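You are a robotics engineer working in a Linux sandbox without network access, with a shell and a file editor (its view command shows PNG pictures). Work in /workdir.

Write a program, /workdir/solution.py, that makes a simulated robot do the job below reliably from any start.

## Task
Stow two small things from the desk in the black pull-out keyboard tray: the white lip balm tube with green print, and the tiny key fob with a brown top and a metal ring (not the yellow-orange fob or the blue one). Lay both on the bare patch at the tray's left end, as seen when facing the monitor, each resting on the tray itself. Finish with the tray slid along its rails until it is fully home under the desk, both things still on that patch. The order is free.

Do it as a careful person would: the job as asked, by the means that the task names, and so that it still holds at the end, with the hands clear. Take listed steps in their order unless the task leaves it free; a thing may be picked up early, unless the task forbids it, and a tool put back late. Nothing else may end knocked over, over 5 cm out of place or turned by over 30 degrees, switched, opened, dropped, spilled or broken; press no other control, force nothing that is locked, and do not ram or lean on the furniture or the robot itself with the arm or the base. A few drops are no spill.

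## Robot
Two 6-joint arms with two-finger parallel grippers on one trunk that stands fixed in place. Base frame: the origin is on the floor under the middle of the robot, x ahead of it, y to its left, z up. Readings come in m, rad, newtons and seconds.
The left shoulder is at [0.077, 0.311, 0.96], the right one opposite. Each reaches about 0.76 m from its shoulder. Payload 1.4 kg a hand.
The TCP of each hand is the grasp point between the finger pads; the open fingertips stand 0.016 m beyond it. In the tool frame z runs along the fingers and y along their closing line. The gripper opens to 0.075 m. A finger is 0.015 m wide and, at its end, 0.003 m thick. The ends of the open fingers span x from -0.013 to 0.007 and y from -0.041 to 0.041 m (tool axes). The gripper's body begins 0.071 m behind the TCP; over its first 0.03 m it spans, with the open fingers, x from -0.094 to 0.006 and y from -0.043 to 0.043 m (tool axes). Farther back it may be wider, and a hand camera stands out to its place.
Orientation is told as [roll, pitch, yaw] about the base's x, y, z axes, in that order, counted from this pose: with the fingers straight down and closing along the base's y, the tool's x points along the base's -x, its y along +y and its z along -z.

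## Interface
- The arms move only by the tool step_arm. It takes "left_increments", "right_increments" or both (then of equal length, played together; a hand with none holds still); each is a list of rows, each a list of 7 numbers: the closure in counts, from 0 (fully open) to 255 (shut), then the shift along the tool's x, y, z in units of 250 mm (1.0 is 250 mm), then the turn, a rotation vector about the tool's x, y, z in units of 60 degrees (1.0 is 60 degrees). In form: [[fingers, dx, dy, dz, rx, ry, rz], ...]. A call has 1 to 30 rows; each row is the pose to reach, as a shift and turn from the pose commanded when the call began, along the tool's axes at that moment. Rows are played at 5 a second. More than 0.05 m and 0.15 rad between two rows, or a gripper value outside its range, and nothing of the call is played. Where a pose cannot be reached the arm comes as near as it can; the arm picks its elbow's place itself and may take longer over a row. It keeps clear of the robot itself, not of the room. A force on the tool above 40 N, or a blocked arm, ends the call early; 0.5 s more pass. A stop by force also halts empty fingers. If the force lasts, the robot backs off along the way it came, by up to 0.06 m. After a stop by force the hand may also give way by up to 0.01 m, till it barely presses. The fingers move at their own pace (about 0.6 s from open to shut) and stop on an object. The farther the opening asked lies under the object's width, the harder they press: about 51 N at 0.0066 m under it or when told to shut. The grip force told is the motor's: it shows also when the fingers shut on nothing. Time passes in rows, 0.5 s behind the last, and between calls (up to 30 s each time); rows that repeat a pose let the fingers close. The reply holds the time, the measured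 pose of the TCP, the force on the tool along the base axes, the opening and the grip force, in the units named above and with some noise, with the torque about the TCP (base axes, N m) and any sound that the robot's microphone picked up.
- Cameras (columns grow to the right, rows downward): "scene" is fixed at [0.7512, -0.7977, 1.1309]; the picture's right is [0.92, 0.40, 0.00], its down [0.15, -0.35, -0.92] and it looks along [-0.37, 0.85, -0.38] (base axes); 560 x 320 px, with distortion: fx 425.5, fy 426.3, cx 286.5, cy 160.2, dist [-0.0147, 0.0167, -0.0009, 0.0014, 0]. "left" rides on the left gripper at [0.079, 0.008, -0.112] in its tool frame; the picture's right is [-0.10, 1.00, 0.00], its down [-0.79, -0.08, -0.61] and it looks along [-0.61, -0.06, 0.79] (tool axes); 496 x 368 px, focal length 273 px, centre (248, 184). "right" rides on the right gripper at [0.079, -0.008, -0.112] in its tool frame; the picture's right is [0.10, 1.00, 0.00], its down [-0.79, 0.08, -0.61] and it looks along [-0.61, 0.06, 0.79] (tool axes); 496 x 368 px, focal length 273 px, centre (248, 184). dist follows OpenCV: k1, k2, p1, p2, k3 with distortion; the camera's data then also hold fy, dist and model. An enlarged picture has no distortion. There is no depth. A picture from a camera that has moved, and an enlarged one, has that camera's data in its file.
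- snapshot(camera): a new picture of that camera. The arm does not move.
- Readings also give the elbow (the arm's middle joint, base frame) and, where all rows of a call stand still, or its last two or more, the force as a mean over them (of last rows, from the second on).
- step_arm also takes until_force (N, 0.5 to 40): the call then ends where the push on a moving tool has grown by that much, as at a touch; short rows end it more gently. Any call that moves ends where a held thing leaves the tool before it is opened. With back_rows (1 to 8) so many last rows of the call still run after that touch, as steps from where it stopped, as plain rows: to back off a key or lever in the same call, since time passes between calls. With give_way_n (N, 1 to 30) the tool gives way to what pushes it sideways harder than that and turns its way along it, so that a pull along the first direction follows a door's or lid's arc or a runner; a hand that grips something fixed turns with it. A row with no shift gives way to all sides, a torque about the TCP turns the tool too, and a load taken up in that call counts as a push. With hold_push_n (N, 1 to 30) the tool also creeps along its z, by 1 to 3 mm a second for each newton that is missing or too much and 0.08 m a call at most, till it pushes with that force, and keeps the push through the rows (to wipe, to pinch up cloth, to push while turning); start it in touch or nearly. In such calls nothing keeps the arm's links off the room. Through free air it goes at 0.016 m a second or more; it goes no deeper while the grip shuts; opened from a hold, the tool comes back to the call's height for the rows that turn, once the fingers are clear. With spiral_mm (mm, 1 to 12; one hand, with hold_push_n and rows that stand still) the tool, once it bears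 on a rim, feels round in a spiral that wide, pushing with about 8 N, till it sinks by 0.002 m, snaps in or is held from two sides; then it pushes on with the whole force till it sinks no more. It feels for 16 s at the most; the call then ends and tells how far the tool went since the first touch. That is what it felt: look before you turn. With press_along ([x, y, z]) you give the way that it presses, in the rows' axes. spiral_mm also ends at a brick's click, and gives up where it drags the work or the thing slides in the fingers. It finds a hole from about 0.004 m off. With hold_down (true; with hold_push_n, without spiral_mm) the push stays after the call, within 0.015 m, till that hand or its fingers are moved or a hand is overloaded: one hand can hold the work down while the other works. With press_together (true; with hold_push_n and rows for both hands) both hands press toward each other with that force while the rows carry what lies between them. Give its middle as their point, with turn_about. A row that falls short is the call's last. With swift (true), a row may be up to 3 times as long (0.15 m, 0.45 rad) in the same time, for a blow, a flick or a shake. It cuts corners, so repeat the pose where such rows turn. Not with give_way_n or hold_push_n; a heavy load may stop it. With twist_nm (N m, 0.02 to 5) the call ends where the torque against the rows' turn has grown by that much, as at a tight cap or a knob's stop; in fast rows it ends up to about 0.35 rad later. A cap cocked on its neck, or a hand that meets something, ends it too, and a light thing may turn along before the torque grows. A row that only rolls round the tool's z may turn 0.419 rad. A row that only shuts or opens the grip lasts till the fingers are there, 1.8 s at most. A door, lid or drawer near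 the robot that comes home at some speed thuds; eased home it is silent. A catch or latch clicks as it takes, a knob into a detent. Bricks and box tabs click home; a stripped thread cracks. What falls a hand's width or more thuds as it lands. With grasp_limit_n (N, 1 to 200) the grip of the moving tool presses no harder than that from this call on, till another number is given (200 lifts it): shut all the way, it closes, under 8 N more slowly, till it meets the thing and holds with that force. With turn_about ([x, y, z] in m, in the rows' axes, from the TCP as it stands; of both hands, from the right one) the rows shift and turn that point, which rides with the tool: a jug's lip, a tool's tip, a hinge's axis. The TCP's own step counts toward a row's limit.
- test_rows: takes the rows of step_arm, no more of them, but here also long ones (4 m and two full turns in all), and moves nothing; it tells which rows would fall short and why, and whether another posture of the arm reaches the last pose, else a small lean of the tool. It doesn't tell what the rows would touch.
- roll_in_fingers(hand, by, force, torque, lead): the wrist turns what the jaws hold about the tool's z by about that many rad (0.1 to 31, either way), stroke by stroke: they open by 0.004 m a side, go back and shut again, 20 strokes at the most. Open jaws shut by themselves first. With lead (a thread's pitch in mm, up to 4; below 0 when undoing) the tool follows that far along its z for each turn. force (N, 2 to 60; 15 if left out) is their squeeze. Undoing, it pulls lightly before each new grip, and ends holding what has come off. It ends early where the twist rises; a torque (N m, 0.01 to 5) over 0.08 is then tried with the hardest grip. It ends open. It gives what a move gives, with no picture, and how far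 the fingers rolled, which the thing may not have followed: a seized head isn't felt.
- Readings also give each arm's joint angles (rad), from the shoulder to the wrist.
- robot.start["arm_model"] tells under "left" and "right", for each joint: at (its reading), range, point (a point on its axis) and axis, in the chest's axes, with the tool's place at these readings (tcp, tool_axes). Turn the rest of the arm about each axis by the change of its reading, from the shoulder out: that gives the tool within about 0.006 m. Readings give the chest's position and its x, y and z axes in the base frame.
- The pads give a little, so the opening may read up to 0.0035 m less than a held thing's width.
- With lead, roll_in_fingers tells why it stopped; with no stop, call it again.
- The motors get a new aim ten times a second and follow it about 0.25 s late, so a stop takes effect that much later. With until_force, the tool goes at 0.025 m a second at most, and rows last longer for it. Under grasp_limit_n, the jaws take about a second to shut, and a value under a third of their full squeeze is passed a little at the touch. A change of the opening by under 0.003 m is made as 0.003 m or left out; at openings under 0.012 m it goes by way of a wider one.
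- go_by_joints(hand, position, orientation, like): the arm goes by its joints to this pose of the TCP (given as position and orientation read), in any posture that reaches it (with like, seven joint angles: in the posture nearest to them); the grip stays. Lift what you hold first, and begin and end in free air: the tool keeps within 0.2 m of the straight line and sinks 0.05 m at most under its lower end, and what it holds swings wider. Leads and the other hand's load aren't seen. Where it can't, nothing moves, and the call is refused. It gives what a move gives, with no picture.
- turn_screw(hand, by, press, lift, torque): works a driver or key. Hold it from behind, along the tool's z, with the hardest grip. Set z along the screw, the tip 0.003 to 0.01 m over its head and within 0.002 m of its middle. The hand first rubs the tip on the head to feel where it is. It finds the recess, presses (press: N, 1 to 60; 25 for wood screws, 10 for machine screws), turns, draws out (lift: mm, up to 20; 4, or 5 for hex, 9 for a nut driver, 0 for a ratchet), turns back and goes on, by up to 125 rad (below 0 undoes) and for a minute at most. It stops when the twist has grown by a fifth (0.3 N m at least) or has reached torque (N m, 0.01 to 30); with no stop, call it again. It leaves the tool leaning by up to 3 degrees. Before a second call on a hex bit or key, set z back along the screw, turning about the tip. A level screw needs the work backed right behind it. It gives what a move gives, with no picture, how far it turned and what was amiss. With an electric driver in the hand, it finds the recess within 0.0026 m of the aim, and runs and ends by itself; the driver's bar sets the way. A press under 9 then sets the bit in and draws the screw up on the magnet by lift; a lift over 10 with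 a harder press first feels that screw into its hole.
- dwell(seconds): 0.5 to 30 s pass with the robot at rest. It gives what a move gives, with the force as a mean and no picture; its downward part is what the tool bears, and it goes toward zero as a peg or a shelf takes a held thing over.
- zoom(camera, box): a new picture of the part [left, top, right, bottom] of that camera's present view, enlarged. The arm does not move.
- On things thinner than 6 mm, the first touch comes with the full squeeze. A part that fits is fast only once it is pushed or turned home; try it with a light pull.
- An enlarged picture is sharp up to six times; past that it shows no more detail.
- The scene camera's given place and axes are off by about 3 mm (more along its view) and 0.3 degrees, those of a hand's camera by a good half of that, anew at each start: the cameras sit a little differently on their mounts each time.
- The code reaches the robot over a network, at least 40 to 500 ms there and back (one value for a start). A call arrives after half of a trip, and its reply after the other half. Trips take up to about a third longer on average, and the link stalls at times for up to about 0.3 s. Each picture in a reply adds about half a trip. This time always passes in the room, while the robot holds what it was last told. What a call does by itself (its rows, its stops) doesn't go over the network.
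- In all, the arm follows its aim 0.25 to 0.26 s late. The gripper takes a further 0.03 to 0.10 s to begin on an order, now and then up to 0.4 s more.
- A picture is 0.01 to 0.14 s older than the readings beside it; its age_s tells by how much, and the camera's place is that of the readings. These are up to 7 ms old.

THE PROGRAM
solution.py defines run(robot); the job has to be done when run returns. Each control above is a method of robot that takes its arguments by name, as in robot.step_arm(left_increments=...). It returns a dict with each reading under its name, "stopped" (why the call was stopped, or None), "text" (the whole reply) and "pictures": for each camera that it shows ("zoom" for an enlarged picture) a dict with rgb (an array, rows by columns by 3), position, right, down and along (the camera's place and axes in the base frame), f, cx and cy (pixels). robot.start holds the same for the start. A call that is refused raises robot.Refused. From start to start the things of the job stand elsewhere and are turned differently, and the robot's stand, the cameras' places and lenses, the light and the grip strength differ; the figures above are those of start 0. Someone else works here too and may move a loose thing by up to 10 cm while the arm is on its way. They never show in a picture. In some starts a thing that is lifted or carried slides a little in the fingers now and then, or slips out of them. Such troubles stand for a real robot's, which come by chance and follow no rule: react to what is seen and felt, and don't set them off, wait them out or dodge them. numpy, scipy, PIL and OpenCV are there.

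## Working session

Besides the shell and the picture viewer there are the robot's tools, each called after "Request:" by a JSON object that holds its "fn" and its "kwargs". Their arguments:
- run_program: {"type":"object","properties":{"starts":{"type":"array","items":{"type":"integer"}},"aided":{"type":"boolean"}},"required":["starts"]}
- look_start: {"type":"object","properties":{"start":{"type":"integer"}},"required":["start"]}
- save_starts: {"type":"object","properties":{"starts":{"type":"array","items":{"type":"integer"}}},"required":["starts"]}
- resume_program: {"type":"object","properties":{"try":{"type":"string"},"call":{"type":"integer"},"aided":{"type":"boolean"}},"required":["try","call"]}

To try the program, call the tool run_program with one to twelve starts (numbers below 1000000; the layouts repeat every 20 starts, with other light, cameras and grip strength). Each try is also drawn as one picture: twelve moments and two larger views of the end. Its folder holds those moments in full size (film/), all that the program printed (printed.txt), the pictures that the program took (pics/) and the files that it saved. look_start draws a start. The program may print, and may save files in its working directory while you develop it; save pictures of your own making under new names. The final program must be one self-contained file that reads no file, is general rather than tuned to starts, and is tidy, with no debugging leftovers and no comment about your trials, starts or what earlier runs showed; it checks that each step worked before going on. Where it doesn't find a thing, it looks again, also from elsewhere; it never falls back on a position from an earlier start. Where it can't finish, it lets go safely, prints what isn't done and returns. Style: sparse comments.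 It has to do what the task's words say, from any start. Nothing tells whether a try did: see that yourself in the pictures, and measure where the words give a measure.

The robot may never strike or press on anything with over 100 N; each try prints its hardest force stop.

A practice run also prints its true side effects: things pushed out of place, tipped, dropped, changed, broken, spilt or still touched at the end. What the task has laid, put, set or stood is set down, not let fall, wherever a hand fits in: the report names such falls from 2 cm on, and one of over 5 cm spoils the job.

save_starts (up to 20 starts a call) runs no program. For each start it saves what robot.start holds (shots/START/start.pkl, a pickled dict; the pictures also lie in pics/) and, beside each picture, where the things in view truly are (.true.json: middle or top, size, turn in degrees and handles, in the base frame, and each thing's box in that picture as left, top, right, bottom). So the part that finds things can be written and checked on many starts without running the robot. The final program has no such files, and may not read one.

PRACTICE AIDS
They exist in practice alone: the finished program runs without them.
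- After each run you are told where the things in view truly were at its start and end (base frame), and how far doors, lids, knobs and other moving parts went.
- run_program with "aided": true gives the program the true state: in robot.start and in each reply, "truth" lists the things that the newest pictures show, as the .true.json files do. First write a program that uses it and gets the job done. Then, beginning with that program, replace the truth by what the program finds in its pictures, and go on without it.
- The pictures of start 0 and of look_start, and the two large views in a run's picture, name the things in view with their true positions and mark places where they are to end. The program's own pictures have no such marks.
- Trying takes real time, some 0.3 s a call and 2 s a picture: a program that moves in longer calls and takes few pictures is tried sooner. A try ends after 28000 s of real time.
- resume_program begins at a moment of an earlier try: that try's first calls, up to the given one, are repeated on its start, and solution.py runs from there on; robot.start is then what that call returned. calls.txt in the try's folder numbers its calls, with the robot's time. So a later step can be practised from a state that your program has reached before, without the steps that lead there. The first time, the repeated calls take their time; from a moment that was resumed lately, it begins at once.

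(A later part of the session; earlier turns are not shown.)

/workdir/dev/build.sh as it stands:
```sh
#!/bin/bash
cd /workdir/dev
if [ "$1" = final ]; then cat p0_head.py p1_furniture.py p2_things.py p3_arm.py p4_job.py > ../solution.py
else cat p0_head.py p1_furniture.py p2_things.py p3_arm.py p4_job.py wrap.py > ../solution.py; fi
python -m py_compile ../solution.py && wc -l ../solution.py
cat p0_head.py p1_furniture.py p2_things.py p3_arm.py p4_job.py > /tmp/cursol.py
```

```bash
cd /workdir; dev/build.sh final; awk 'length>120' solution.py | wc -l; python -m pyflakes solution.py 2>&1 | head; sed -n 1,420p solution.py
```

```text
1153 ../solution.py
0
python3.13: No module named pyflakes
"""Stow the lip balm and the brown key fob in the keyboard tray, then slide the tray home.

All planning is done in the desk's frame, which is found in the pictures: x to the right as seen
facing the monitor, y toward the monitor, z up from the floor, the origin under the middle of the
bare patch of the pulled-out tray.
"""
from dataclasses import dataclass, replace
from functools import partial

import cv2
import numpy as np
from scipy.optimize import minimize
from scipy.spatial.transform import Rotation

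# The furniture, in the desk's frame (m).
DESK_TOP, TRAY_TOP = 0.707, 0.568
HALFWAY = (DESK_TOP + TRAY_TOP) / 2
DESK_LEFT, DESK_FRONT = -0.43, 0.078
CLAMP_X, BOARD_LEFT = -0.081, 0.03
TRAY_LEFT, TRAY_FRONT, TRAY_TRAVEL = -0.058, -0.118, 0.24
KEYBOARD_LEFT = 0.06
PATCH = np.array([0.052, 0.09])

AHEAD, UP = np.array([0.0, 1.0, 0.0]), np.array([0.0, 0.0, 1.0])
FINGERS_DOWN = np.diag([-1.0, 1.0, -1.0])


class Trouble(Exception):
    pass


def turn(vector):
    return Rotation.from_rotvec(vector).as_matrix()


def spin(angle):
    return turn(np.multiply.outer(angle, UP))


def rotvec(matrix):
    return Rotation.from_matrix(matrix).as_rotvec()


def wrap(angle, period=2 * np.pi):
    return (angle + period / 2) % period - period / 2


def tool(heading, pitch=0.0, roll=0.0):
    """Tool axes, from degrees. The camera trails the heading; pitch swings the tips ahead, roll to the right."""
    angles = np.stack(np.broadcast_arrays(heading, np.negative(pitch), np.negative(roll)), -1)
    return Rotation.from_euler("ZYX", angles, degrees=True).as_matrix() @ FINGERS_DOWN


def combinations(*values):
    return [a.ravel() for a in np.meshgrid(*values, indexing="ij")]


@dataclass(eq=False)
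class Frame:
    origin: np.ndarray
    axes: np.ndarray

    def point(self, base_point):
        return (np.asarray(base_point) - self.origin) @ self.axes

    def shifted(self, x, y, angle=0.0):
        return Frame(self.origin + self.axes @ [x, y, 0.0], self.axes @ spin(angle))


BASE = UPRIGHT = Frame(np.zeros(3), np.eye(3))


class View:
    """A picture with its camera, in a given frame."""

    def __init__(self, picture, frame):
        self.rgb = picture["rgb"].astype(np.float32)
        self.size = np.array(self.rgb.shape[1::-1])
        self.position = frame.point(picture["position"])
        self.axes = frame.axes.T @ np.array([picture[k] for k in ("right", "down", "along")]).T
        self.focal = np.array([picture["f"], picture.get("fy", picture["f"])])
        self.centre = np.array([picture["cx"], picture["cy"]]) - 0.5
        self.dist = picture.get("dist")

    def pixels(self, points):
        local = (points - self.position) @ self.axes
        x, y = (local[..., i] / np.maximum(local[..., 2], 1e-3) for i in (0, 1))
        if self.dist is not None:
            k1, k2, p1, p2, k3 = self.dist
            r = np.minimum(x * x + y * y, 2.0)
            gain = 1 + r * (k1 + r * (k2 + r * k3))
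            x, y = (x * gain + 2 * p1 * x * y + p2 * (r + 2 * x * x),
                    y * gain + 2 * p2 * x * y + p1 * (r + 2 * y * y))
        return np.stack([x, y], -1) * self.focal + self.centre

    def on_level(self, pixel, z):
        ray = self.axes @ np.append((pixel - self.centre) / self.focal, 1.0)
        return self.position + ray * (z - self.position[2]) / min(ray[2], -1e-3)

    def sample(self, image, points, outside=0.0):
        at = np.clip(self.pixels(points), -1e4, 1e4).astype(np.float32)
        return cv2.remap(image, at[..., 0], at[..., 1], cv2.INTER_LINEAR, borderValue=(outside,) * 3)


# ---------------------------------------------------------------- finding the furniture

BURNT = 248  # from this pixel value on, colours are washed out
# Patterns: (x0, x1, y0, y1, weight) boxes that are high or low in a colour measure.
DESK_PATTERN = [
    (DESK_LEFT + 0.04, CLAMP_X - 0.025, DESK_FRONT, DESK_FRONT + 0.018, 1.0),
    (DESK_LEFT + 0.04, CLAMP_X - 0.025, DESK_FRONT - 0.018, DESK_FRONT, -1.0),
    (CLAMP_X + 0.025, 0.2, DESK_FRONT, DESK_FRONT + 0.012, 0.5),
    (CLAMP_X + 0.025, 0.2, DESK_FRONT - 0.012, DESK_FRONT, -0.5),
    (CLAMP_X - 0.02, CLAMP_X + 0.02, DESK_FRONT + 0.004, DESK_FRONT + 0.05, -1.0),
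    (CLAMP_X - 0.042, CLAMP_X - 0.022, DESK_FRONT + 0.004, DESK_FRONT + 0.05, 0.5),
    (CLAMP_X + 0.022, CLAMP_X + 0.042, DESK_FRONT + 0.004, DESK_FRONT + 0.05, 0.5),
    (-0.3, 0.25, DESK_FRONT + 0.06, DESK_FRONT + 0.18, 1.0),
    (-0.1, 0.25, DESK_FRONT - 0.18, DESK_FRONT - 0.1, -1.0),
]
CORNER_PATTERN = [
    (0.0, 0.012, 0.0, 0.08, 0.5), (-0.012, 0.0, 0.0, 0.08, -0.5),
    (0.0, 0.1, 0.0, 0.012, 0.5), (0.0, 0.1, -0.012, 0.0, -0.5),
]


def woodness(rgb):
    red, green, blue = np.moveaxis(rgb, -1, 0)
    warm = np.clip(((red - blue) / (red + 1) - 0.02) / 0.06, 0, 1)
    level = np.percentile(green[warm > 0.5], 85) if (warm > 0.5).any() else 255.0
    return (warm * np.clip((green / level - 0.35) / 0.45, 0, 1)).astype(np.float32)


def greyness(rgb):
    """High on the blue-black tray, low on the red-brown floor."""
    red, _, blue = np.moveaxis(cv2.GaussianBlur(rgb, (0, 0), 1.0), -1, 0)
    return np.clip(((blue - red) / (blue + red + 10) + 0.25) / 0.25, 0, 1).astype(np.float32)


def match(view, image, pattern, z, around, angles, reach, cell):
    """Best score, shift and turn of a pattern that lies at height z."""
    boxes = np.round(np.array(pattern)[:, :4] / cell).astype(int)
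    n = int(round(reach / cell))
    x0, y0 = boxes[:, 0].min(), boxes[:, 2].min()
    kernel = np.zeros((boxes[:, 3].max() - y0, boxes[:, 1].max() - x0), np.float32)
    for (a, b, c, d), box in zip(boxes, pattern):
        kernel[c - y0:d - y0, a - x0:b - x0] += box[4] / ((b - a) * (d - c))
    x, y = np.meshgrid(np.arange(kernel.shape[1] + 2 * n) + x0 - n, np.arange(kernel.shape[0] + 2 * n) + y0 - n)
    grid = np.stack([(x + 0.5) * cell, (y + 0.5) * cell, np.full(x.shape, z)], -1)
    best = (-np.inf, 0.0, 0.0, 0.0)
    for angle in angles:
        flat = view.sample(image, grid @ spin(angle).T + [*around, 0.0], 0.5)
        _, score, _, (i, j) = cv2.minMaxLoc(cv2.matchTemplate(flat, kernel, cv2.TM_CCORR))
        if score > best[0]:
            shift = spin(angle)[:2, :2] @ [(i - n) * cell, (j - n) * cell] + around
            best = (score, *shift, angle)
    return best


def find_desk(picture):
    """The desk's frame, from its front edge and the tray's clamp on it, or None."""
    view = View(picture, BASE)
    bright = view.rgb[view.rgb[..., 1] >= np.median(view.rgb[..., 1])] + 1
    white_balance = [1.0, 1.0, np.clip(np.median(bright[:, 0] / bright[:, 2]), 0.85, 1.12)]
    wood = np.maximum(woodness(view.rgb * white_balance), view.rgb[..., 0] > BURNT)
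    coarse = np.radians(np.arange(-170, -9, 2))
    _, x, y, angle = match(view, wood, DESK_PATTERN, DESK_TOP, (0.45, 0.0), coarse, 0.36, 0.004)
    fine = angle + np.radians(np.arange(-3, 3.1, 0.25))
    score, x, y, angle = match(view, wood, DESK_PATTERN, DESK_TOP, (x, y), fine, 0.02, 0.001)
    return BASE.shifted(x, y, angle) if score > 1.95 else None


def find_tray(view):
    """How far the tray's front left corner lies from where it is expected, or None."""
    corner = (TRAY_LEFT + 0.001, TRAY_FRONT - 0.011)  # allowing for the edge's thickness and the hand's droop
    angles = np.radians(np.arange(-10, 11))
    score, x, y, _ = match(view, greyness(view.rgb), CORNER_PATTERN, TRAY_TOP, corner, angles, 0.07, 0.001)
    return np.array([x, y]) - corner if score > 0.6 else None


# ---------------------------------------------------------------- finding the things

def ramp(value, zero, one):
    return np.clip((value - zero) / (one - zero), 0, 1).astype(np.float32)


def block(half, z0, z1):
    return np.array([(x, y, z) for x in (-half, half) for y in (-half, half) for z in (z0, z1)])


def circle(radius, count=16):
    angles = np.linspace(0, 2 * np.pi, count, endpoint=False)
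    return radius * np.cos(angles), radius * np.sin(angles)


def resting(points, hold, down):
    """The surface's frame, in that of a thing with this side down: under the hold, its y the way to close the jaws."""
    up = -np.array(down) / np.linalg.norm(down)
    x = np.cross([0, 1, 0] if abs(up[1]) < 0.9 else [1, 0, 0], up)
    x /= np.linalg.norm(x)
    return Frame(hold + ((points - hold) @ up).min() * up, np.column_stack([x, np.cross(up, x), up]))


@dataclass
class Sighting:
    x: float
    y: float
    angle: float
    level: float
    score: float = 0.0
    lie: Frame = UPRIGHT

    @property
    def xy(self):
        return np.array([self.x, self.y])

    @property
    def middle(self):
        return np.array([self.x, self.y, self.level + PINCH_HEIGHT])

    @property
    def in_tray(self):
        return self.level < HALFWAY

    def place(self, points):
        return self.lie.point(points) @ spin(self.angle).T + [self.x, self.y, self.level]


class Crop:
    """The picture round a point, at a fixed scale, for fitting outlines."""
    CELL, SIZE = 0.0006, 240

    def __init__(self, view, point):
        self.view = view
        self.scale = ((point - view.position) @ view.axes[:, 2]) / (view.focal[0] * self.CELL)
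        self.offset = self.SIZE / 2 - self.scale * view.pixels(point)
        warp = np.column_stack([self.scale * np.eye(2), self.offset])
        smooth = cv2.GaussianBlur(view.rgb, (0, 0), max(0.5, 0.5 / self.scale))
        self.rgb = cv2.warpAffine(smooth, warp, (self.SIZE, self.SIZE))

    def pixels(self, points):
        return self.view.pixels(points) * self.scale + self.offset

    def outline(self, parts, seen):
        mask = np.zeros((self.SIZE, self.SIZE), np.uint8)
        for part in parts:
            hull = cv2.convexHull(np.round(self.pixels(seen.place(part)) * 16).astype(np.int32))
            cv2.fillConvexPoly(mask, hull, 255, cv2.LINE_AA, 4)
        return mask.astype(np.float32) / 255

    def fit(self, measure, parts, guesses, support=lambda pose: 0.0):
        """The pose whose outline covers the measure best, scored by its contrast with the rim."""
        gain, area = measure - 0.5, self.outline(parts, guesses[0]).sum()
        unit = np.array([0.002, 0.002, 0.12])

        def pose(values):
            return Sighting(*values * unit, guesses[0].level, lie=guesses[0].lie)

        def cost(values):
            return -float((self.outline(parts, pose(values)) * gain).sum() + area / 2 * support(pose(values)))

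        starts = sorted((np.array([g.x, g.y, g.angle]) / unit for g in guesses), key=cost)[:3]
        best = min((minimize(cost, s, method="Nelder-Mead",
                             options={"initial_simplex": s + np.eye(4, 3), "xatol": 0.05, "fatol": 0.5})
                    for s in starts), key=lambda result: result.fun)
        seen = pose(best.x)
        inside = self.outline(parts, seen)
        seen.score = (inside * measure).sum() / (inside.sum() + 1) - self.around(measure, parts, seen, 17)
        return seen

    def around(self, measure, parts, seen, size):
        """The mean of a measure in a rim round the outline."""
        inside = self.outline(parts, seen)
        rim = cv2.dilate(inside, np.ones((size, size))) - cv2.dilate(inside, np.ones((5, 5)))
        return (rim * measure).sum() / (rim.sum() + 1)


class Thing:
    upset = False  # it may have been dropped or knocked over

    def find(self, view, level, area, known=None):
        """The best sighting on a surface at this height, within (x0, x1, y0, y1), or None."""
        wood = woodness(view.rgb) > 0.7
        on_desk = level > HALFWAY
        tint = np.median(view.rgb[wood, 2] / (view.rgb[wood, 0] + 1)) if on_desk and wood.any() else 0.8
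        marks = self.mark(cv2.GaussianBlur(view.rgb, (0, 0), 0.7), tint) > 0.5
        _, _, stats, centres = cv2.connectedComponentsWithStats(marks.astype(np.uint8))
        seeds = []
        for count, centre in zip(stats[1:, cv2.CC_STAT_AREA], centres[1:]):
            point = view.on_level(centre, level + 0.008)
            size = count * (((point - view.position) @ view.axes[:, 2]) / view.focal[0]) ** 2
            inside = area[0] < point[0] < area[1] and area[2] < point[1] < area[3]
            near = np.linalg.norm((point - view.position)[:2]) < (0.32 if on_desk else 0.45)
            if inside and near and self.MARK[0] < size < self.MARK[1]:
                seeds.append((size, point))
        seeds.sort(key=lambda seed: -seed[0])
        found = [self.examine(Crop(view, point), Sighting(*point[:2], 0.0, level), tint, known)
                 for _, point in seeds[:8]]
        best = max(found, key=lambda seen: seen.score, default=None)
        return best if best and best.score > self.LEAST_SCORE else None


class Fob(Thing):
    """A brown cube with a button on top; its x points to the ring, from which a cord runs to -y."""
    name = "key fob"
    MARK, LEAST_SCORE = (0.8e-4, 8e-4), 0.55
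    PARTS = [block(0.0067, 0.0005, 0.0105), block(0.0036, 0.0105, 0.0165)]
    RING = np.array([(0.012 + x, y, 0.0015) for x, y in zip(*circle(0.0046, 10))])
    CORD = np.array([(x, -y, 1.5) for x, y in [(16.5, 1.5), (20, 9), (19, 18), (18.7, 26.5), (21, 29), (24.5, 27),
                                               (25.5, 22), (23.5, 13), (20, 6)]]) / 1000
    FOOT = np.vstack([block(0.0075, 0.0, 0.0105), PARTS[1][1::2], RING[::2], CORD])
    HOLD = 0.007 * UP
    LIES = [UPRIGHT, *map(partial(resting, FOOT, HOLD), [
        (0.71, 0.3, 0.64), (0.53, 0.03, 0.85), (0.02, -0.48, 0.88), (-0.4, -0.72, 0.57), (-0.63, -0.77, 0.0),
        (0.0, 1.0, 0.0), (-1.0, 0.0, 0.0), (0.0, 0.0, 1.0)])]
    PITCH, SLACK, SLEWS = 22, 0.0035, [-30, -15, 0, 15, 30]
    SPOTS = np.column_stack(combinations([0.018, 0.012, 0.0, -0.016],
                                         [-0.042, -0.052, -0.03, -0.015, 0.0, 0.02, 0.035]))

    @staticmethod
    def mark(rgb, tint):
        red, green, blue = np.moveaxis(rgb, -1, 0) + 1
        orange = ramp(blue / red / min(tint, 0.8), 0.68, 0.48)
        return orange * ramp(green / red, 0.86, 0.78) * ramp(green / red, 0.26, 0.34) * ramp(red, 12, 22)

    @staticmethod
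    def awkwardness(axes):
        tilt = np.degrees(np.arccos(np.clip(axes[:, 2, 2], -1, 1)))
        return 0.2 * tilt + 0.0011 * tilt ** 3

    def examine(self, crop, seed, tint, known):
        orange = cv2.morphologyEx(self.mark(crop.rgb, tint), cv2.MORPH_CLOSE, np.ones((7, 7)))  # the cord may cross it
        seen = crop.fit(orange, self.PARTS, [replace(seed, angle=angle) for angle in np.radians(np.arange(0, 90, 15))])
        if seen.score > 0.4:
            seen = self.orient(crop, orange, seen, known)
        red, green, blue = np.moveaxis(crop.rgb, -1, 0) + 1
        floor = (green < 0.72 * red) & (blue < 0.62 * red) & (red > 12)
        return replace(seen, score=seen.score - crop.around(floor, self.PARTS, seen, 41))

    def orient(self, crop, orange, seen, known):
        """Ring and cord tell how the cube lies and which way it points. In doubt it lies as was known."""
        shade = np.log(crop.rgb[..., 0] + 20)
        thin = cv2.morphologyEx(shade, cv2.MORPH_TOPHAT if seen.in_tray else cv2.MORPH_BLACKHAT, np.ones((7, 7)))
        beside = 1 - cv2.dilate(orange, np.ones((5, 5)))
        thin = cv2.dilate(np.minimum(thin / 0.3, 1) * beside, np.ones((3, 3)))
        thin = cv2.GaussianBlur(thin, (0, 0), 1.5) - 0.2 * beside
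        sight = crop.view.position - seen.middle
        steep = ramp(sight[2] / np.linalg.norm(sight), 0.3, 0.5)
        known = known if known and np.linalg.norm(known.middle - seen.middle) < 0.04 else None

        def support(pose):
            lines = [np.round(crop.pixels(pose.place(loop)) * 16).astype(np.int32) for loop in (self.RING, self.CORD)]
            wire = cv2.polylines(np.zeros(thin.shape, np.uint8), lines, True, 1, 2, shift=4)
            same = known is not None and known.lie is pose.lie and abs(wrap(known.angle - pose.angle)) < 0.6
            return 0.0025 * steep * thin[wire > 0].sum() + 0.1 * same

        def fit(lie):
            xy = crop.view.on_level(crop.view.pixels(seen.place(self.HOLD)), seen.level + lie.point(self.HOLD)[2])[:2]
            guesses = [Sighting(*xy, angle, seen.level, lie=lie) for angle in np.radians(np.arange(0, 360, 10))]
            return crop.fit(orange, self.PARTS, guesses, support)

        best = max(map(fit, self.LIES if self.upset else [UPRIGHT]), key=lambda pose: pose.score + support(pose))
        return replace(best, score=max(best.score, seen.score))


class Balm(Thing):
    """A white tube; its x points to the end with the green band."""
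    name = "lip balm"
    MARK, LEAST_SCORE = (1.2e-5, 4e-4), 0.62
    BAND = 0.023
    PARTS = [np.array([(x, y, 0.008 + z) for x in (-0.033, 0.033) for y, z in zip(*circle(0.008))])]
    FOOT = np.array([(x, y, 0.0) for x in np.linspace(-0.033, 0.033, 7) for y in (-0.008, 0.008)])
    PITCH, SLACK, SLEWS = 12, 0.007, [-15, 0, 15]
    SPOTS = np.column_stack(combinations([-0.024, -0.018, -0.008, 0.02], [-0.033, -0.04, -0.02]))

    @staticmethod
    def mark(rgb, tint):
        red, green, blue = np.moveaxis(rgb, -1, 0) + 8
        return ramp((green - red) / (green + red), 0.07, 0.15) * ramp(green / blue, 0.88, 0.96) * ramp(green, 45, 65)

    @staticmethod
    def awkwardness(axes):
        """It should lie level, and along the rails so that it doesn't roll when the tray slides."""
        across, _, slope = np.degrees(np.arcsin(np.clip(np.abs(axes[:, :, 0]), 0, 1))).T
        return 1.5 * slope + 0.3 * across

    def examine(self, crop, seed, tint, _known):
        if box_distance(seed.middle, CLUTTER) < 0:  # the remote control is white and green, too
            return seed
        guesses = [Sighting(*seed.xy - self.BAND * spin(angle)[:2, 0], angle, seed.level)
                   for angle in np.radians(np.arange(0, 360, 8))]
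        red, green, blue = np.moveaxis(crop.rgb, -1, 0) + 1
        band = self.mark(crop.rgb, tint)
        if seed.in_tray:
            dark, bright = np.median(red[red > 2]), np.percentile(red, 98)
            white = ramp(red, dark + 0.25 * (bright - dark), dark + 0.55 * (bright - dark))
        else:
            lit = ramp(green / np.percentile(green, 90), 0.25, 0.33)
            cool = (blue - red) / (blue + red)
            close = (np.hypot(*np.indices(cool.shape) - crop.SIZE / 2) < 38) & (lit > 0.5) & (band < 0.1)
            wood, tube = np.percentile(cool[close], [25, 85]) if close.any() else (0.0, 1.0)
            white = lit * ramp((cool - wood) / max(tube - wood, 0.06), 0.4, 0.75)
        return crop.fit(np.maximum(white, band), self.PARTS, guesses)


# ---------------------------------------------------------------- reach and clearance

# Boxes to keep clear of: (x0, x1, y0, y1, z0, z1).
DESK = np.array([
    (DESK_LEFT, 1.0, DESK_FRONT, 0.8, DESK_TOP - 0.026, DESK_TOP),
    (CLAMP_X - 0.025, CLAMP_X + 0.025, DESK_FRONT - 0.006, 0.145, 0.61, DESK_TOP + 0.005),
    (BOARD_LEFT, 0.7, 0.095, 0.2, DESK_TOP, 0.75),
    (BOARD_LEFT, 0.7, 0.2, 0.5, DESK_TOP, 0.81),
])
TRAY = np.array([
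    (TRAY_LEFT, 0.62, TRAY_FRONT, 0.21, TRAY_TOP - 0.02, TRAY_TOP),
    (TRAY_LEFT, 0.62, TRAY_FRONT, -0.092, TRAY_TOP, 0.575),
    (KEYBOARD_LEFT, 0.43, -0.08, 0.06, TRAY_TOP, 0.606),
])
CLUTTER = np.array([
    (-0.145, 0.0, 0.275, 0.365, DESK_TOP, 0.724),  # remote control
```

```bash
cd /workdir; sed -n 420,860p solution.py
```

```text
    (-0.145, 0.0, 0.275, 0.365, DESK_TOP, 0.724),  # remote control
    (-0.44, -0.305, 0.34, 0.545, DESK_TOP, 0.745),  # microphone, with a margin: foot, pole, boom
    (-0.42, -0.33, 0.37, 0.485, DESK_TOP, 1.0),
    (-0.425, -0.34, 0.26, 0.7, 0.975, 1.035),
    (-0.215, -0.06, 0.475, 0.7, DESK_TOP, 0.97),  # speaker
])
# The robot's own plate, column and shoulders, in the base frame.
TRUNK = np.array([(-0.2, 0.16, -0.5, 0.5, 0.79, 0.86), (-0.1, 0.08, -0.08, 0.08, 0.0, 1.4),
                  (0.0, 0.13, 0.25, 0.37, 0.86, 1.03), (0.0, 0.13, -0.37, -0.25, 0.86, 1.03)])
# Balls (x, y, z, radius) round the hand without its fingertips, in the tool's frame.
HAND = np.array(
    [(x, y, z, 0.012) for x in (-0.082, -0.044, -0.005) for y in (-0.04, 0.0, 0.04) for z in (-0.067, -0.092)]
    + [(-0.044, 0.0, z, 0.036) for z in (-0.125, -0.165)]
    + [(0.079, 0.0, -0.112, 0.02), (0.035, 0.0, -0.12, 0.01)]
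    + [(x, y, z, 0.006) for x, z in ((0.0, -0.025), (-0.03, -0.025), (-0.05, -0.045)) for y in (-0.03, 0.03)])
FINGERTIPS = np.array([(0.0, y, 0.004, 0.012) for y in (-0.02, 0.02)])
# Poses are those of this point between the pads, in the tool's frame. It rests this high when the tips touch.
PINCH = np.array([-0.001, 0.0, 0.010])
PINCH_HEIGHT = 0.008
OPEN, AJAR, PARTED, SNUG, SHUT = 0.075, 0.042, 0.032, 0.024, 0.0
LEAST_BEND = 0.7  # of the elbow (rad)


def box_distance(points, boxes):
    beyond = np.maximum(boxes[:, 0::2] - points[..., None, :], points[..., None, :] - boxes[:, 1::2])
    return (np.linalg.norm(np.maximum(beyond, 0), axis=-1) + np.minimum(beyond.max(-1), 0)).min(-1)


def drawn(pose, up, back=0.0):
    """The pose raised, and drawn back along the fingers."""
    position, rot = pose
    return position + up * UP - back * rot[..., 2], rot


def between(a, b, shares):
    """Poses at these shares of the straight way from a to b."""
    share = shares[:, None]
    return a[0] + share * (b[0] - a[0]), turn(share * rotvec(b[1] @ a[1].T)) @ a[1]


class Chain:
    """An arm's kinematics, for many poses at once, in the base frame."""

    def __init__(self, start, side):
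        model = start["arm_model"][side]
        chest, axes = np.array(start["chest position"]), np.array(start["chest axes"])
        self.at = np.array(model["at"])
        self.low, self.high = np.array(model["range"]).T
        self.points = chest + np.array(model["point"]) @ axes
        self.axes = np.array(model["axis"]) @ axes
        self.tcp = chest + np.array(model["tcp"]) @ axes
        self.tool = (np.array(model["tool_axes"]) @ axes).T

    def forward(self, joints):
        """TCP, tool axes, and each joint's point and axis."""
        rot, shift = np.tile(np.eye(3), (len(joints), 1, 1)), np.zeros((len(joints), 3))
        points, axes = [], []
        for point, axis, change in zip(self.points, self.axes, (joints - self.at).T):
            points.append(rot @ point + shift)
            axes.append(rot @ axis)
            rot = rot @ turn(change[:, None] * axis)
            shift = points[-1] - rot @ point
        return rot @ self.tcp + shift, rot @ self.tool, np.stack(points, 1), np.stack(axes, 1)

    def solve(self, positions, rotations):
        """Joint points, the play left in elbow and wrist (rad), and whether each pose is reached."""
        spare = np.minimum(0.06, (self.high - self.low) / 2)
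        low, high = self.low + spare, self.high - spare
        low[3] = LEAST_BEND
        joints = np.tile([self.at[0], 1.0, 0.0, 1.5, 0.0, np.pi / 2, 0.0], (len(positions), 1))
        for _ in range(25):
            tcp, rot, points, axes = self.forward(joints)
            error = np.hstack([positions - tcp, 0.2 * rotvec(rotations @ rot.transpose(0, 2, 1))])
            jacobian = np.concatenate([np.cross(axes, tcp[:, None] - points), 0.2 * axes], -1)
            damped = jacobian @ jacobian.transpose(0, 2, 1) + 1e-4 * np.eye(7)
            step = np.linalg.solve(damped, jacobian @ error[..., None])
            joints = np.clip(joints + np.clip(step[..., 0], -0.4, 0.4), low, high)
        play = np.minimum(joints[:, 3] - LEAST_BEND, joints[:, 4] - self.low[4])
        return points, play, np.linalg.norm(error, axis=1) < 0.001


class Arm:
    """One arm. A pose is (position of the pinch point, tool axes) in the desk's frame."""

    def __init__(self, robot, side):
        self.robot, self.side = robot, side
        self.frame, self.room = BASE, np.vstack([DESK, TRAY, CLUTTER])
        self.chain = Chain(robot.start, side)
        self.reply = robot.start
        self.command = self.measured()
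        self.opening = OPEN
        tcp, rot = self.command
        self.camera = View(robot.start["pictures"][side], Frame(tcp + rot @ PINCH, rot))

    def read(self, name):
        return self.reply[f"{self.side}_{name}"]

    def measured(self):
        rot = Rotation.from_euler("xyz", self.read("orientation")).as_matrix() @ FINGERS_DOWN
        return np.array(self.read("position")), rot

    def from_base(self, tcp, rot):
        return self.frame.point(tcp + rot @ PINCH), self.frame.axes.T @ rot

    def to_base(self, position, rot):
        rot = self.frame.axes @ rot
        return position @ self.frame.axes.T + self.frame.origin - rot @ PINCH, rot

    @property
    def pose(self):
        return self.from_base(*self.measured())

    @property
    def aim(self):
        return self.from_base(*self.command)

    @property
    def force(self):
        return np.array(self.read("force")) @ self.frame.axes

    @property
    def width(self):
        return self.read("gripper_width")

    def clearance(self, positions, rotations, tips=False, stretch=False, room=None):
        """Distance of arm and hand from the room for each pose, or of the joints from their limits; -1 out of reach."""
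        tcp, rot = self.to_base(positions, rotations)
        joints, play, reached = self.chain.solve(tcp, rot)
        hand = np.vstack([HAND, FINGERTIPS]) if tips else HAND
        forearm = [joints[:, 3] + share * (joints[:, 4] - joints[:, 3]) for share in np.linspace(0, 1, 6)]
        balls = np.concatenate([tcp[:, None] + hand[:, :3] @ rot.transpose(0, 2, 1),
                                np.stack(forearm + [joints[:, 5]], 1)], 1)
        radii = np.append(hand[:, 3], np.full(7, 0.042))
        room = self.room if room is None else room
        distance = (np.minimum(box_distance(self.frame.point(balls), room), box_distance(balls, TRUNK)) - radii).min(1)
        if stretch:
            distance = np.minimum(distance, 0.13 * play)
        return np.where(reached, distance, -1.0)

    def choose(self, positions, rotations, cost, retreats=()):
        """The cheapest pose that is clear, also when drawn (up, back) from there. Lack of room adds to the cost."""
        def total(batch, room):
            return np.where(room > 0.006, cost[batch] + np.interp(room, [0.0, 0.018, 0.03], [66, 12, 0]), np.inf)

        positions = np.broadcast_to(positions, (len(cost), 3))
        order = np.argsort(cost)
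        best, pose = np.inf, None
        for first in range(0, len(order), 400):
            batch = order[first:first + 400]
            if cost[batch[0]] >= best:
                break
            room = self.clearance(positions[batch], rotations[batch], stretch=True)
            for retreat in retreats:
                free = total(batch, room) < best
                if free.any():
                    away = drawn((positions[batch[free]], rotations[batch[free]]), *retreat)
                    room[free] = np.minimum(room[free], self.clearance(*away, tips=True))
            totals = total(batch, room)
            if totals.min() < best:
                best, index = totals.min(), batch[totals.argmin()]
                pose = positions[index], rotations[index]
        return pose

    def near(self, position, rot):
        """A clear pose at this position, turned as little as may be from these axes."""
        leans = np.arange(-28, 29, 4)
        twists = np.radians(np.column_stack(combinations(leans, leans, np.arange(-40, 41, 10))))
        return self.choose(np.array(position), turn(twists) @ rot, np.linalg.norm(twists * [50, 50, 20], axis=1))

    def play(self, positions, rotations, openings=None, **options):
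        """Command these poses, five a second. False if the robot stopped early or fell short."""
        tcp, rot = self.to_base(positions, rotations)
        openings = np.full(len(tcp), self.opening) if openings is None else openings
        for first in range(0, len(tcp), 30):
            part = slice(first, first + 30)
            origin, axes = self.command
            trailing = origin - self.measured()[0]
            rows = np.column_stack([255 * (1 - openings[part] / OPEN), (tcp[part] - origin) @ axes / 0.25,
                                    rotvec(axes.T @ rot[part]) / (np.pi / 3)])
            self.reply = self.robot.step_arm(**{f"{self.side}_increments": rows.tolist()}, **options)
            if self.reply["stopped"] or "out of reach" in self.reply["text"]:
                position, axes = self.measured()
                self.command = position if self.reply["stopped"] else position + trailing, axes
                return False
            self.command = tcp[part][-1], rot[part][-1]
        return True

    def move(self, goal, speed=0.12):
        """Take the command to the goal along a straight line, easing in and out."""
        start = self.aim
        seconds = max(np.linalg.norm(goal[0] - start[0]) / speed, np.linalg.norm(rotvec(goal[1] @ start[1].T)) / 0.45)
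        count = int(np.ceil(seconds * 7.5 + 0.01))
        share = np.arange(1, count + 1) / count
        return self.play(*between(start, goal, share * share * (3 - 2 * share)))

    def shift(self, offset, speed=0.08):
        position, rot = self.aim
        return self.move((position + offset, rot), speed)

    def settle(self, goal, tolerance=0.002):
        """The joints are soft: command past the goal till the readings agree with it."""
        for step in range(6):
            (position, rot), (aimed, aimed_rot) = self.pose, self.aim
            error = goal[0] - position
            twist = goal[1] @ rot.T if step < 2 else np.eye(3)  # a wrist at its stop isn't forced
            if np.abs(error).max() < tolerance and np.linalg.norm(rotvec(twist)) < 0.03:
                break
            if np.linalg.norm(aimed - position) > 0.03 or not self.move((aimed + error, twist @ aimed_rot), 0.06):
                return False
        return True

    def route(self, goal, area):
        """Waypoints of a clear way to the goal: straight, or by one or two poses in the area."""
        start = self.aim
        ends = self.clearance(np.array([start[0], goal[0]]), np.array([start[1], goal[1]]), tips=True)
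        if ends[1] < 0.004:
            return None
        wanted = 0.03 if ends[0] < -0.5 else min(0.03, ends.min() - 0.003)

        def room(a, b):
            pairs = [between(p, q, np.linspace(0.07, 0.93, 13)) for p, q in zip(a, b)]
            return self.clearance(*map(np.concatenate, zip(*pairs)), tips=True).reshape(len(pairs), -1).min(1)

        def length(a, b):
            return np.linalg.norm(a[0] - b[0]) + 0.1 * np.linalg.norm(rotvec(a[1] @ b[1].T))

        direct = room([start], [goal])[0]
        if direct >= wanted:
            return [goal]
        random = np.random.default_rng(0)
        places = random.uniform(area[0::2], area[1::2], (1500, 3))
        outward = places - self.frame.point(self.chain.points[0])
        headings = np.degrees(np.arctan2(outward[:, 1], outward[:, 0])) + random.uniform(-100, 100, len(places))
        rotations = tool(headings, random.uniform(-5, 50, len(places)), random.uniform(-20, 20, len(places)))
        free = np.flatnonzero(self.clearance(places, rotations, tips=True) >= wanted)
        vias = [(places[i], rotations[i]) for i in free]
        vias = sorted(vias, key=lambda via: length(start, via) + length(via, goal))[:200]
        ways = [(direct, [goal])]
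        if vias:
            out, home = room([start] * len(vias), vias), room(vias, [goal] * len(vias))
            ways += [(min(a, b), [via, goal]) for a, b, via in zip(out, home, vias)]
            if max(way[0] for way in ways) < wanted:
                roomiest = [np.argsort(-np.minimum(side, wanted), kind="stable")[:12] for side in (out, home)]
                first, second = combinations(*roomiest)
                link = room([vias[i] for i in first], [vias[i] for i in second])
                ways += [(min(out[i], c, home[j]), [vias[i], vias[j], goal]) for i, j, c in zip(first, second, link)]
        best, way = max(ways, key=lambda way: min(way[0], wanted))
        return way if best >= min(wanted, 0.008) else None

    def travel(self, goal, area=(-0.6, 0.1, -0.3, 0.3, 0.76, 1.12), speed=0.15):
        """Go by a clear way. Where the arm gets in its own way, swing out from the shoulder and try again."""
        for _ in range(3):
            way = self.route(goal, area)
            if way is None:
                return False
            if all(self.move(pose, speed) for pose in way):
                return True
            position, rot = self.aim
            outward = (position - self.frame.point(self.chain.points[0])) * [1, 1, 0]
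            wider = not self.reply["stopped"] and self.near(position + 0.05 * outward / np.linalg.norm(outward), rot)
            if not (wider and self.move(wider)):
                return False
        return False

    def set_opening(self, opening, rows=2, **options):
        """A tilted hand rises as it opens, so that its lower finger keeps its height."""
        position, rot = self.aim
        openings = np.append(np.linspace(min(self.width, OPEN), opening, rows)[1:], opening)
        rises = np.maximum(openings - self.width, 0) * abs(rot[2, 1]) * 0.7
        self.opening = opening
        return self.play(position + np.outer(rises, UP), np.tile(rot, (rows, 1, 1)), openings, **options)

    def lift(self, height):
        position, rot = self.aim
        return self.move((np.append(position[:2], self.pose[0][2] + height + 0.008), rot), 0.08)

    def touch_down(self, lowest, load=()):
        """Go down in small steps till the tool stops following. Returns the height felt by tips or load, or None."""
        heights, pushes = [self.pose[0][2]], [self.force[2]]
        while heights[-1] > lowest and len(heights) < 40:
            if not self.shift(-0.003 * UP):
                return None
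            heights.append(self.pose[0][2])
            pushes.append(self.force[2])
            stalled = len(heights) > 3 and heights[-4] - heights[-1] < 0.0025
            if stalled and pushes[-1] > 3.5 and self.aim[0][2] < heights[-1] - 0.009:
                self.shift((heights[-1] + 0.001 - self.aim[0][2]) * UP)
                position, rot = self.pose
                tips = [(x, y * self.width / 2, 0.006) for x in (-0.004, 0.007) for y in (-1, 1)]
                return position[2] + (np.array([*tips, *load]) @ rot[2]).min()
        return None

    def look(self, at=None):
        """A picture from the hand's camera; enlarged round a point if one is given."""
        if at is None:
            return View(self.robot.snapshot(camera=self.side)["pictures"][self.side], self.frame)
        position, rot = self.pose
        return self.enlarge(self.camera.pixels((at - position) @ rot))

    def enlarge(self, pixel):
        size = self.camera.size
        corner = np.clip(pixel - size / 4, 0, size / 2)
        box = [int(value) for value in (*corner, *(corner + size / 2))]
        return View(self.robot.zoom(camera=self.side, box=box)["pictures"]["zoom"], self.frame)

    def survey(self):
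        """A wide picture and, if that is washed out, its parts: enlarged pictures have their own exposure."""
        view = self.look()
        yield view
        if (view.rgb.min(-1) > BURNT).mean() > 0.03:
            for down, across in zip(*combinations([0.25, 0.5], [0.5, 0.25, 0.75])):
                yield self.enlarge(view.size * [across, down])


# ---------------------------------------------------------------- the job

DESK_AREA = (DESK_LEFT - 0.05, 0.07, DESK_FRONT - 0.035, 0.48)
TRAY_AREA = (TRAY_LEFT - 0.03, 0.2, TRAY_FRONT - 0.03, 0.16)
DESK_LOOKOUTS = [(-0.2, 0.04, 0.85), (-0.3, 0.1, 0.85), (-0.1, 0.13, 0.85), (-0.22, 0.2, 0.83), (-0.33, 0.02, 0.83)]
TRAY_LOOKOUTS = [(-0.03, -0.11, 0.635), (-0.04, -0.13, 0.68), (0.0, -0.06, 0.68)]
LOW_OVER_DESK = (DESK_LEFT + 0.04, -0.02, DESK_FRONT + 0.03, 0.3, DESK_TOP + 0.06, DESK_TOP + 0.09)
LOW_OVER_TRAY = (-0.03, 0.03, -0.07, 0.03, TRAY_TOP + 0.05, TRAY_TOP + 0.09)
BEFORE_TRAY = (-0.05, 0.3, -0.35, -0.05, 0.7, 1.0)
WATCH, REST = (-0.13, -0.03, 0.8), (-0.27, 0.02, 0.88)
HIGH_HOVER, LOW_HOVER = (0.04, 0.05), (0.032, 0.012)
CARRY_HEIGHT = DESK_TOP + 0.053
GRIP_FORCE = 20


def gaps(points, others):
    """Least distance, seen from above, from each set of points to the others."""
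    return np.linalg.norm(points[..., None, :2] - others[:, :2], axis=-1).min((-1, -2))


def finger_marks(positions, rotations, opening):
    tips = np.array([(x, side * (opening / 2 + 0.004), 0.0) for x in (-0.008, 0.006) for side in (-1, 1)])
    return positions[..., None, :] + tips @ rotations.transpose(0, 2, 1)


def patch_margin(points):
    return (PATCH - np.abs(points[..., :2])).min((-1, -2))


def bearing(axes):
    return np.arctan2(axes[..., 1, 0], axes[..., 0, 0])


class Job:
    def __init__(self, robot):
        self.robot = robot
        self.left, self.right = Arm(robot, "left"), Arm(robot, "right")
        self.things = [Balm(), Fob()]
        self.seen = {}
        self.lost = {}  # where a thing was last known to be
        self.laid = []  # the things that were set down in the tray, in order
        self.failures = {thing: 0 for thing in self.things}
        self.tray_level = TRAY_TOP + 0.005
        self.holding = False
        self.home, self.doubt = TRAY_FRONT + TRAY_TRAVEL - 0.005, 0.035  # where the pushing fingers should end
        self.drags = [0.0]  # the forces at which the tray has slid
        self.tray_home = False

    def do(self):
        self.locate_desk()
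        self.locate_tray()
        for chances_left in (2, 1, 0):
            while self.unstowed():
                self.stow(min(self.unstowed(), key=self.failures.get))
            self.withdraw_left(WATCH, tool(0, 24))
            pose, height = self.approach_tray()
            if self.undisturbed() or not chances_left:
                self.withdraw_left(REST, tool(20, 15))
                return self.close_tray(pose, height)
            self.withdraw_right()
            for thing in self.things:
                self.forget(thing)
            for thing in self.things:
                self.search(thing)

    def unstowed(self):
        def stowed(thing):
            seen = self.seen.get(thing)
            if not (seen and seen.in_tray):
                return False
            foot = seen.place(thing.FOOT)
            if self.failures[thing] >= 3:
                return patch_margin(foot.mean(0, keepdims=True)) > 0
            if thing not in self.laid:
                return False
            crowded = thing is self.laid[-1] and gaps(foot, self.neighbour(thing, True)) < 0.003
            return patch_margin(foot) > -0.006 and not crowded  # about what a sighting may be off by

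        return [thing for thing in self.things if not stowed(thing)]

    def neighbour(self, thing, in_tray):
        """The other thing's footprint, if it lies on this surface."""
        other = next(t for t in self.things if t is not thing)
        seen = self.seen.get(other)
        return seen.place(other.FOOT) if seen and seen.in_tray == in_tray else np.full((1, 3), 9.0)

    # ------------------------------------------------------------ looking

    def locate_desk(self):
        frame = find_desk(self.robot.start["pictures"]["scene"])
        for camera in ("scene", "right", "left"):
            if frame is None:
                (self.left if camera == "left" else self.right).shift(0.05 * UP)
                frame = find_desk(self.robot.snapshot(camera=camera)["pictures"][camera])
        if frame is None:
            raise Trouble("the desk wasn't found")
        self.left.frame = self.right.frame = frame
        self.withdraw_right()

    def withdraw_left(self, place, rot):
        pose = self.left.near(place, rot)
        if not (pose and self.left.travel(pose)):
            raise Trouble("the left hand couldn't make room")

    def withdraw_right(self):
        arm = self.right
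        if arm.pose[0][2] < DESK_TOP:
            arm.shift(0.08 * UP - 0.02 * AHEAD)
        if not arm.travel(arm.from_base(np.array([0.25, -0.4, 0.98]), FINGERS_DOWN)):
            raise Trouble("the right hand couldn't make room")

    def reach_lookout(self, place, heading, pitch):
        pose = self.left.near(place, tool(heading, pitch))
        return pose and self.left.travel(pose)

    def locate_tray(self):
        """Tie the left arm's frame to the tray as its own camera sees it."""
        arm, total = self.left, np.zeros(2)
        for place in [TRAY_LOOKOUTS[i] for i in (0, 0, 1, 0, 1)]:
            shift = find_tray(arm.look()) if self.reach_lookout(place, 90, 5) else None
            if shift is not None:
                total += shift
                arm.frame = arm.frame.shifted(*shift)
                arm.room = np.vstack([DESK, TRAY, CLUTTER - np.repeat([*total, 0.0], 2)])
                if np.linalg.norm(shift) < 0.02:
                    return
        raise Trouble("the tray wasn't found")
```

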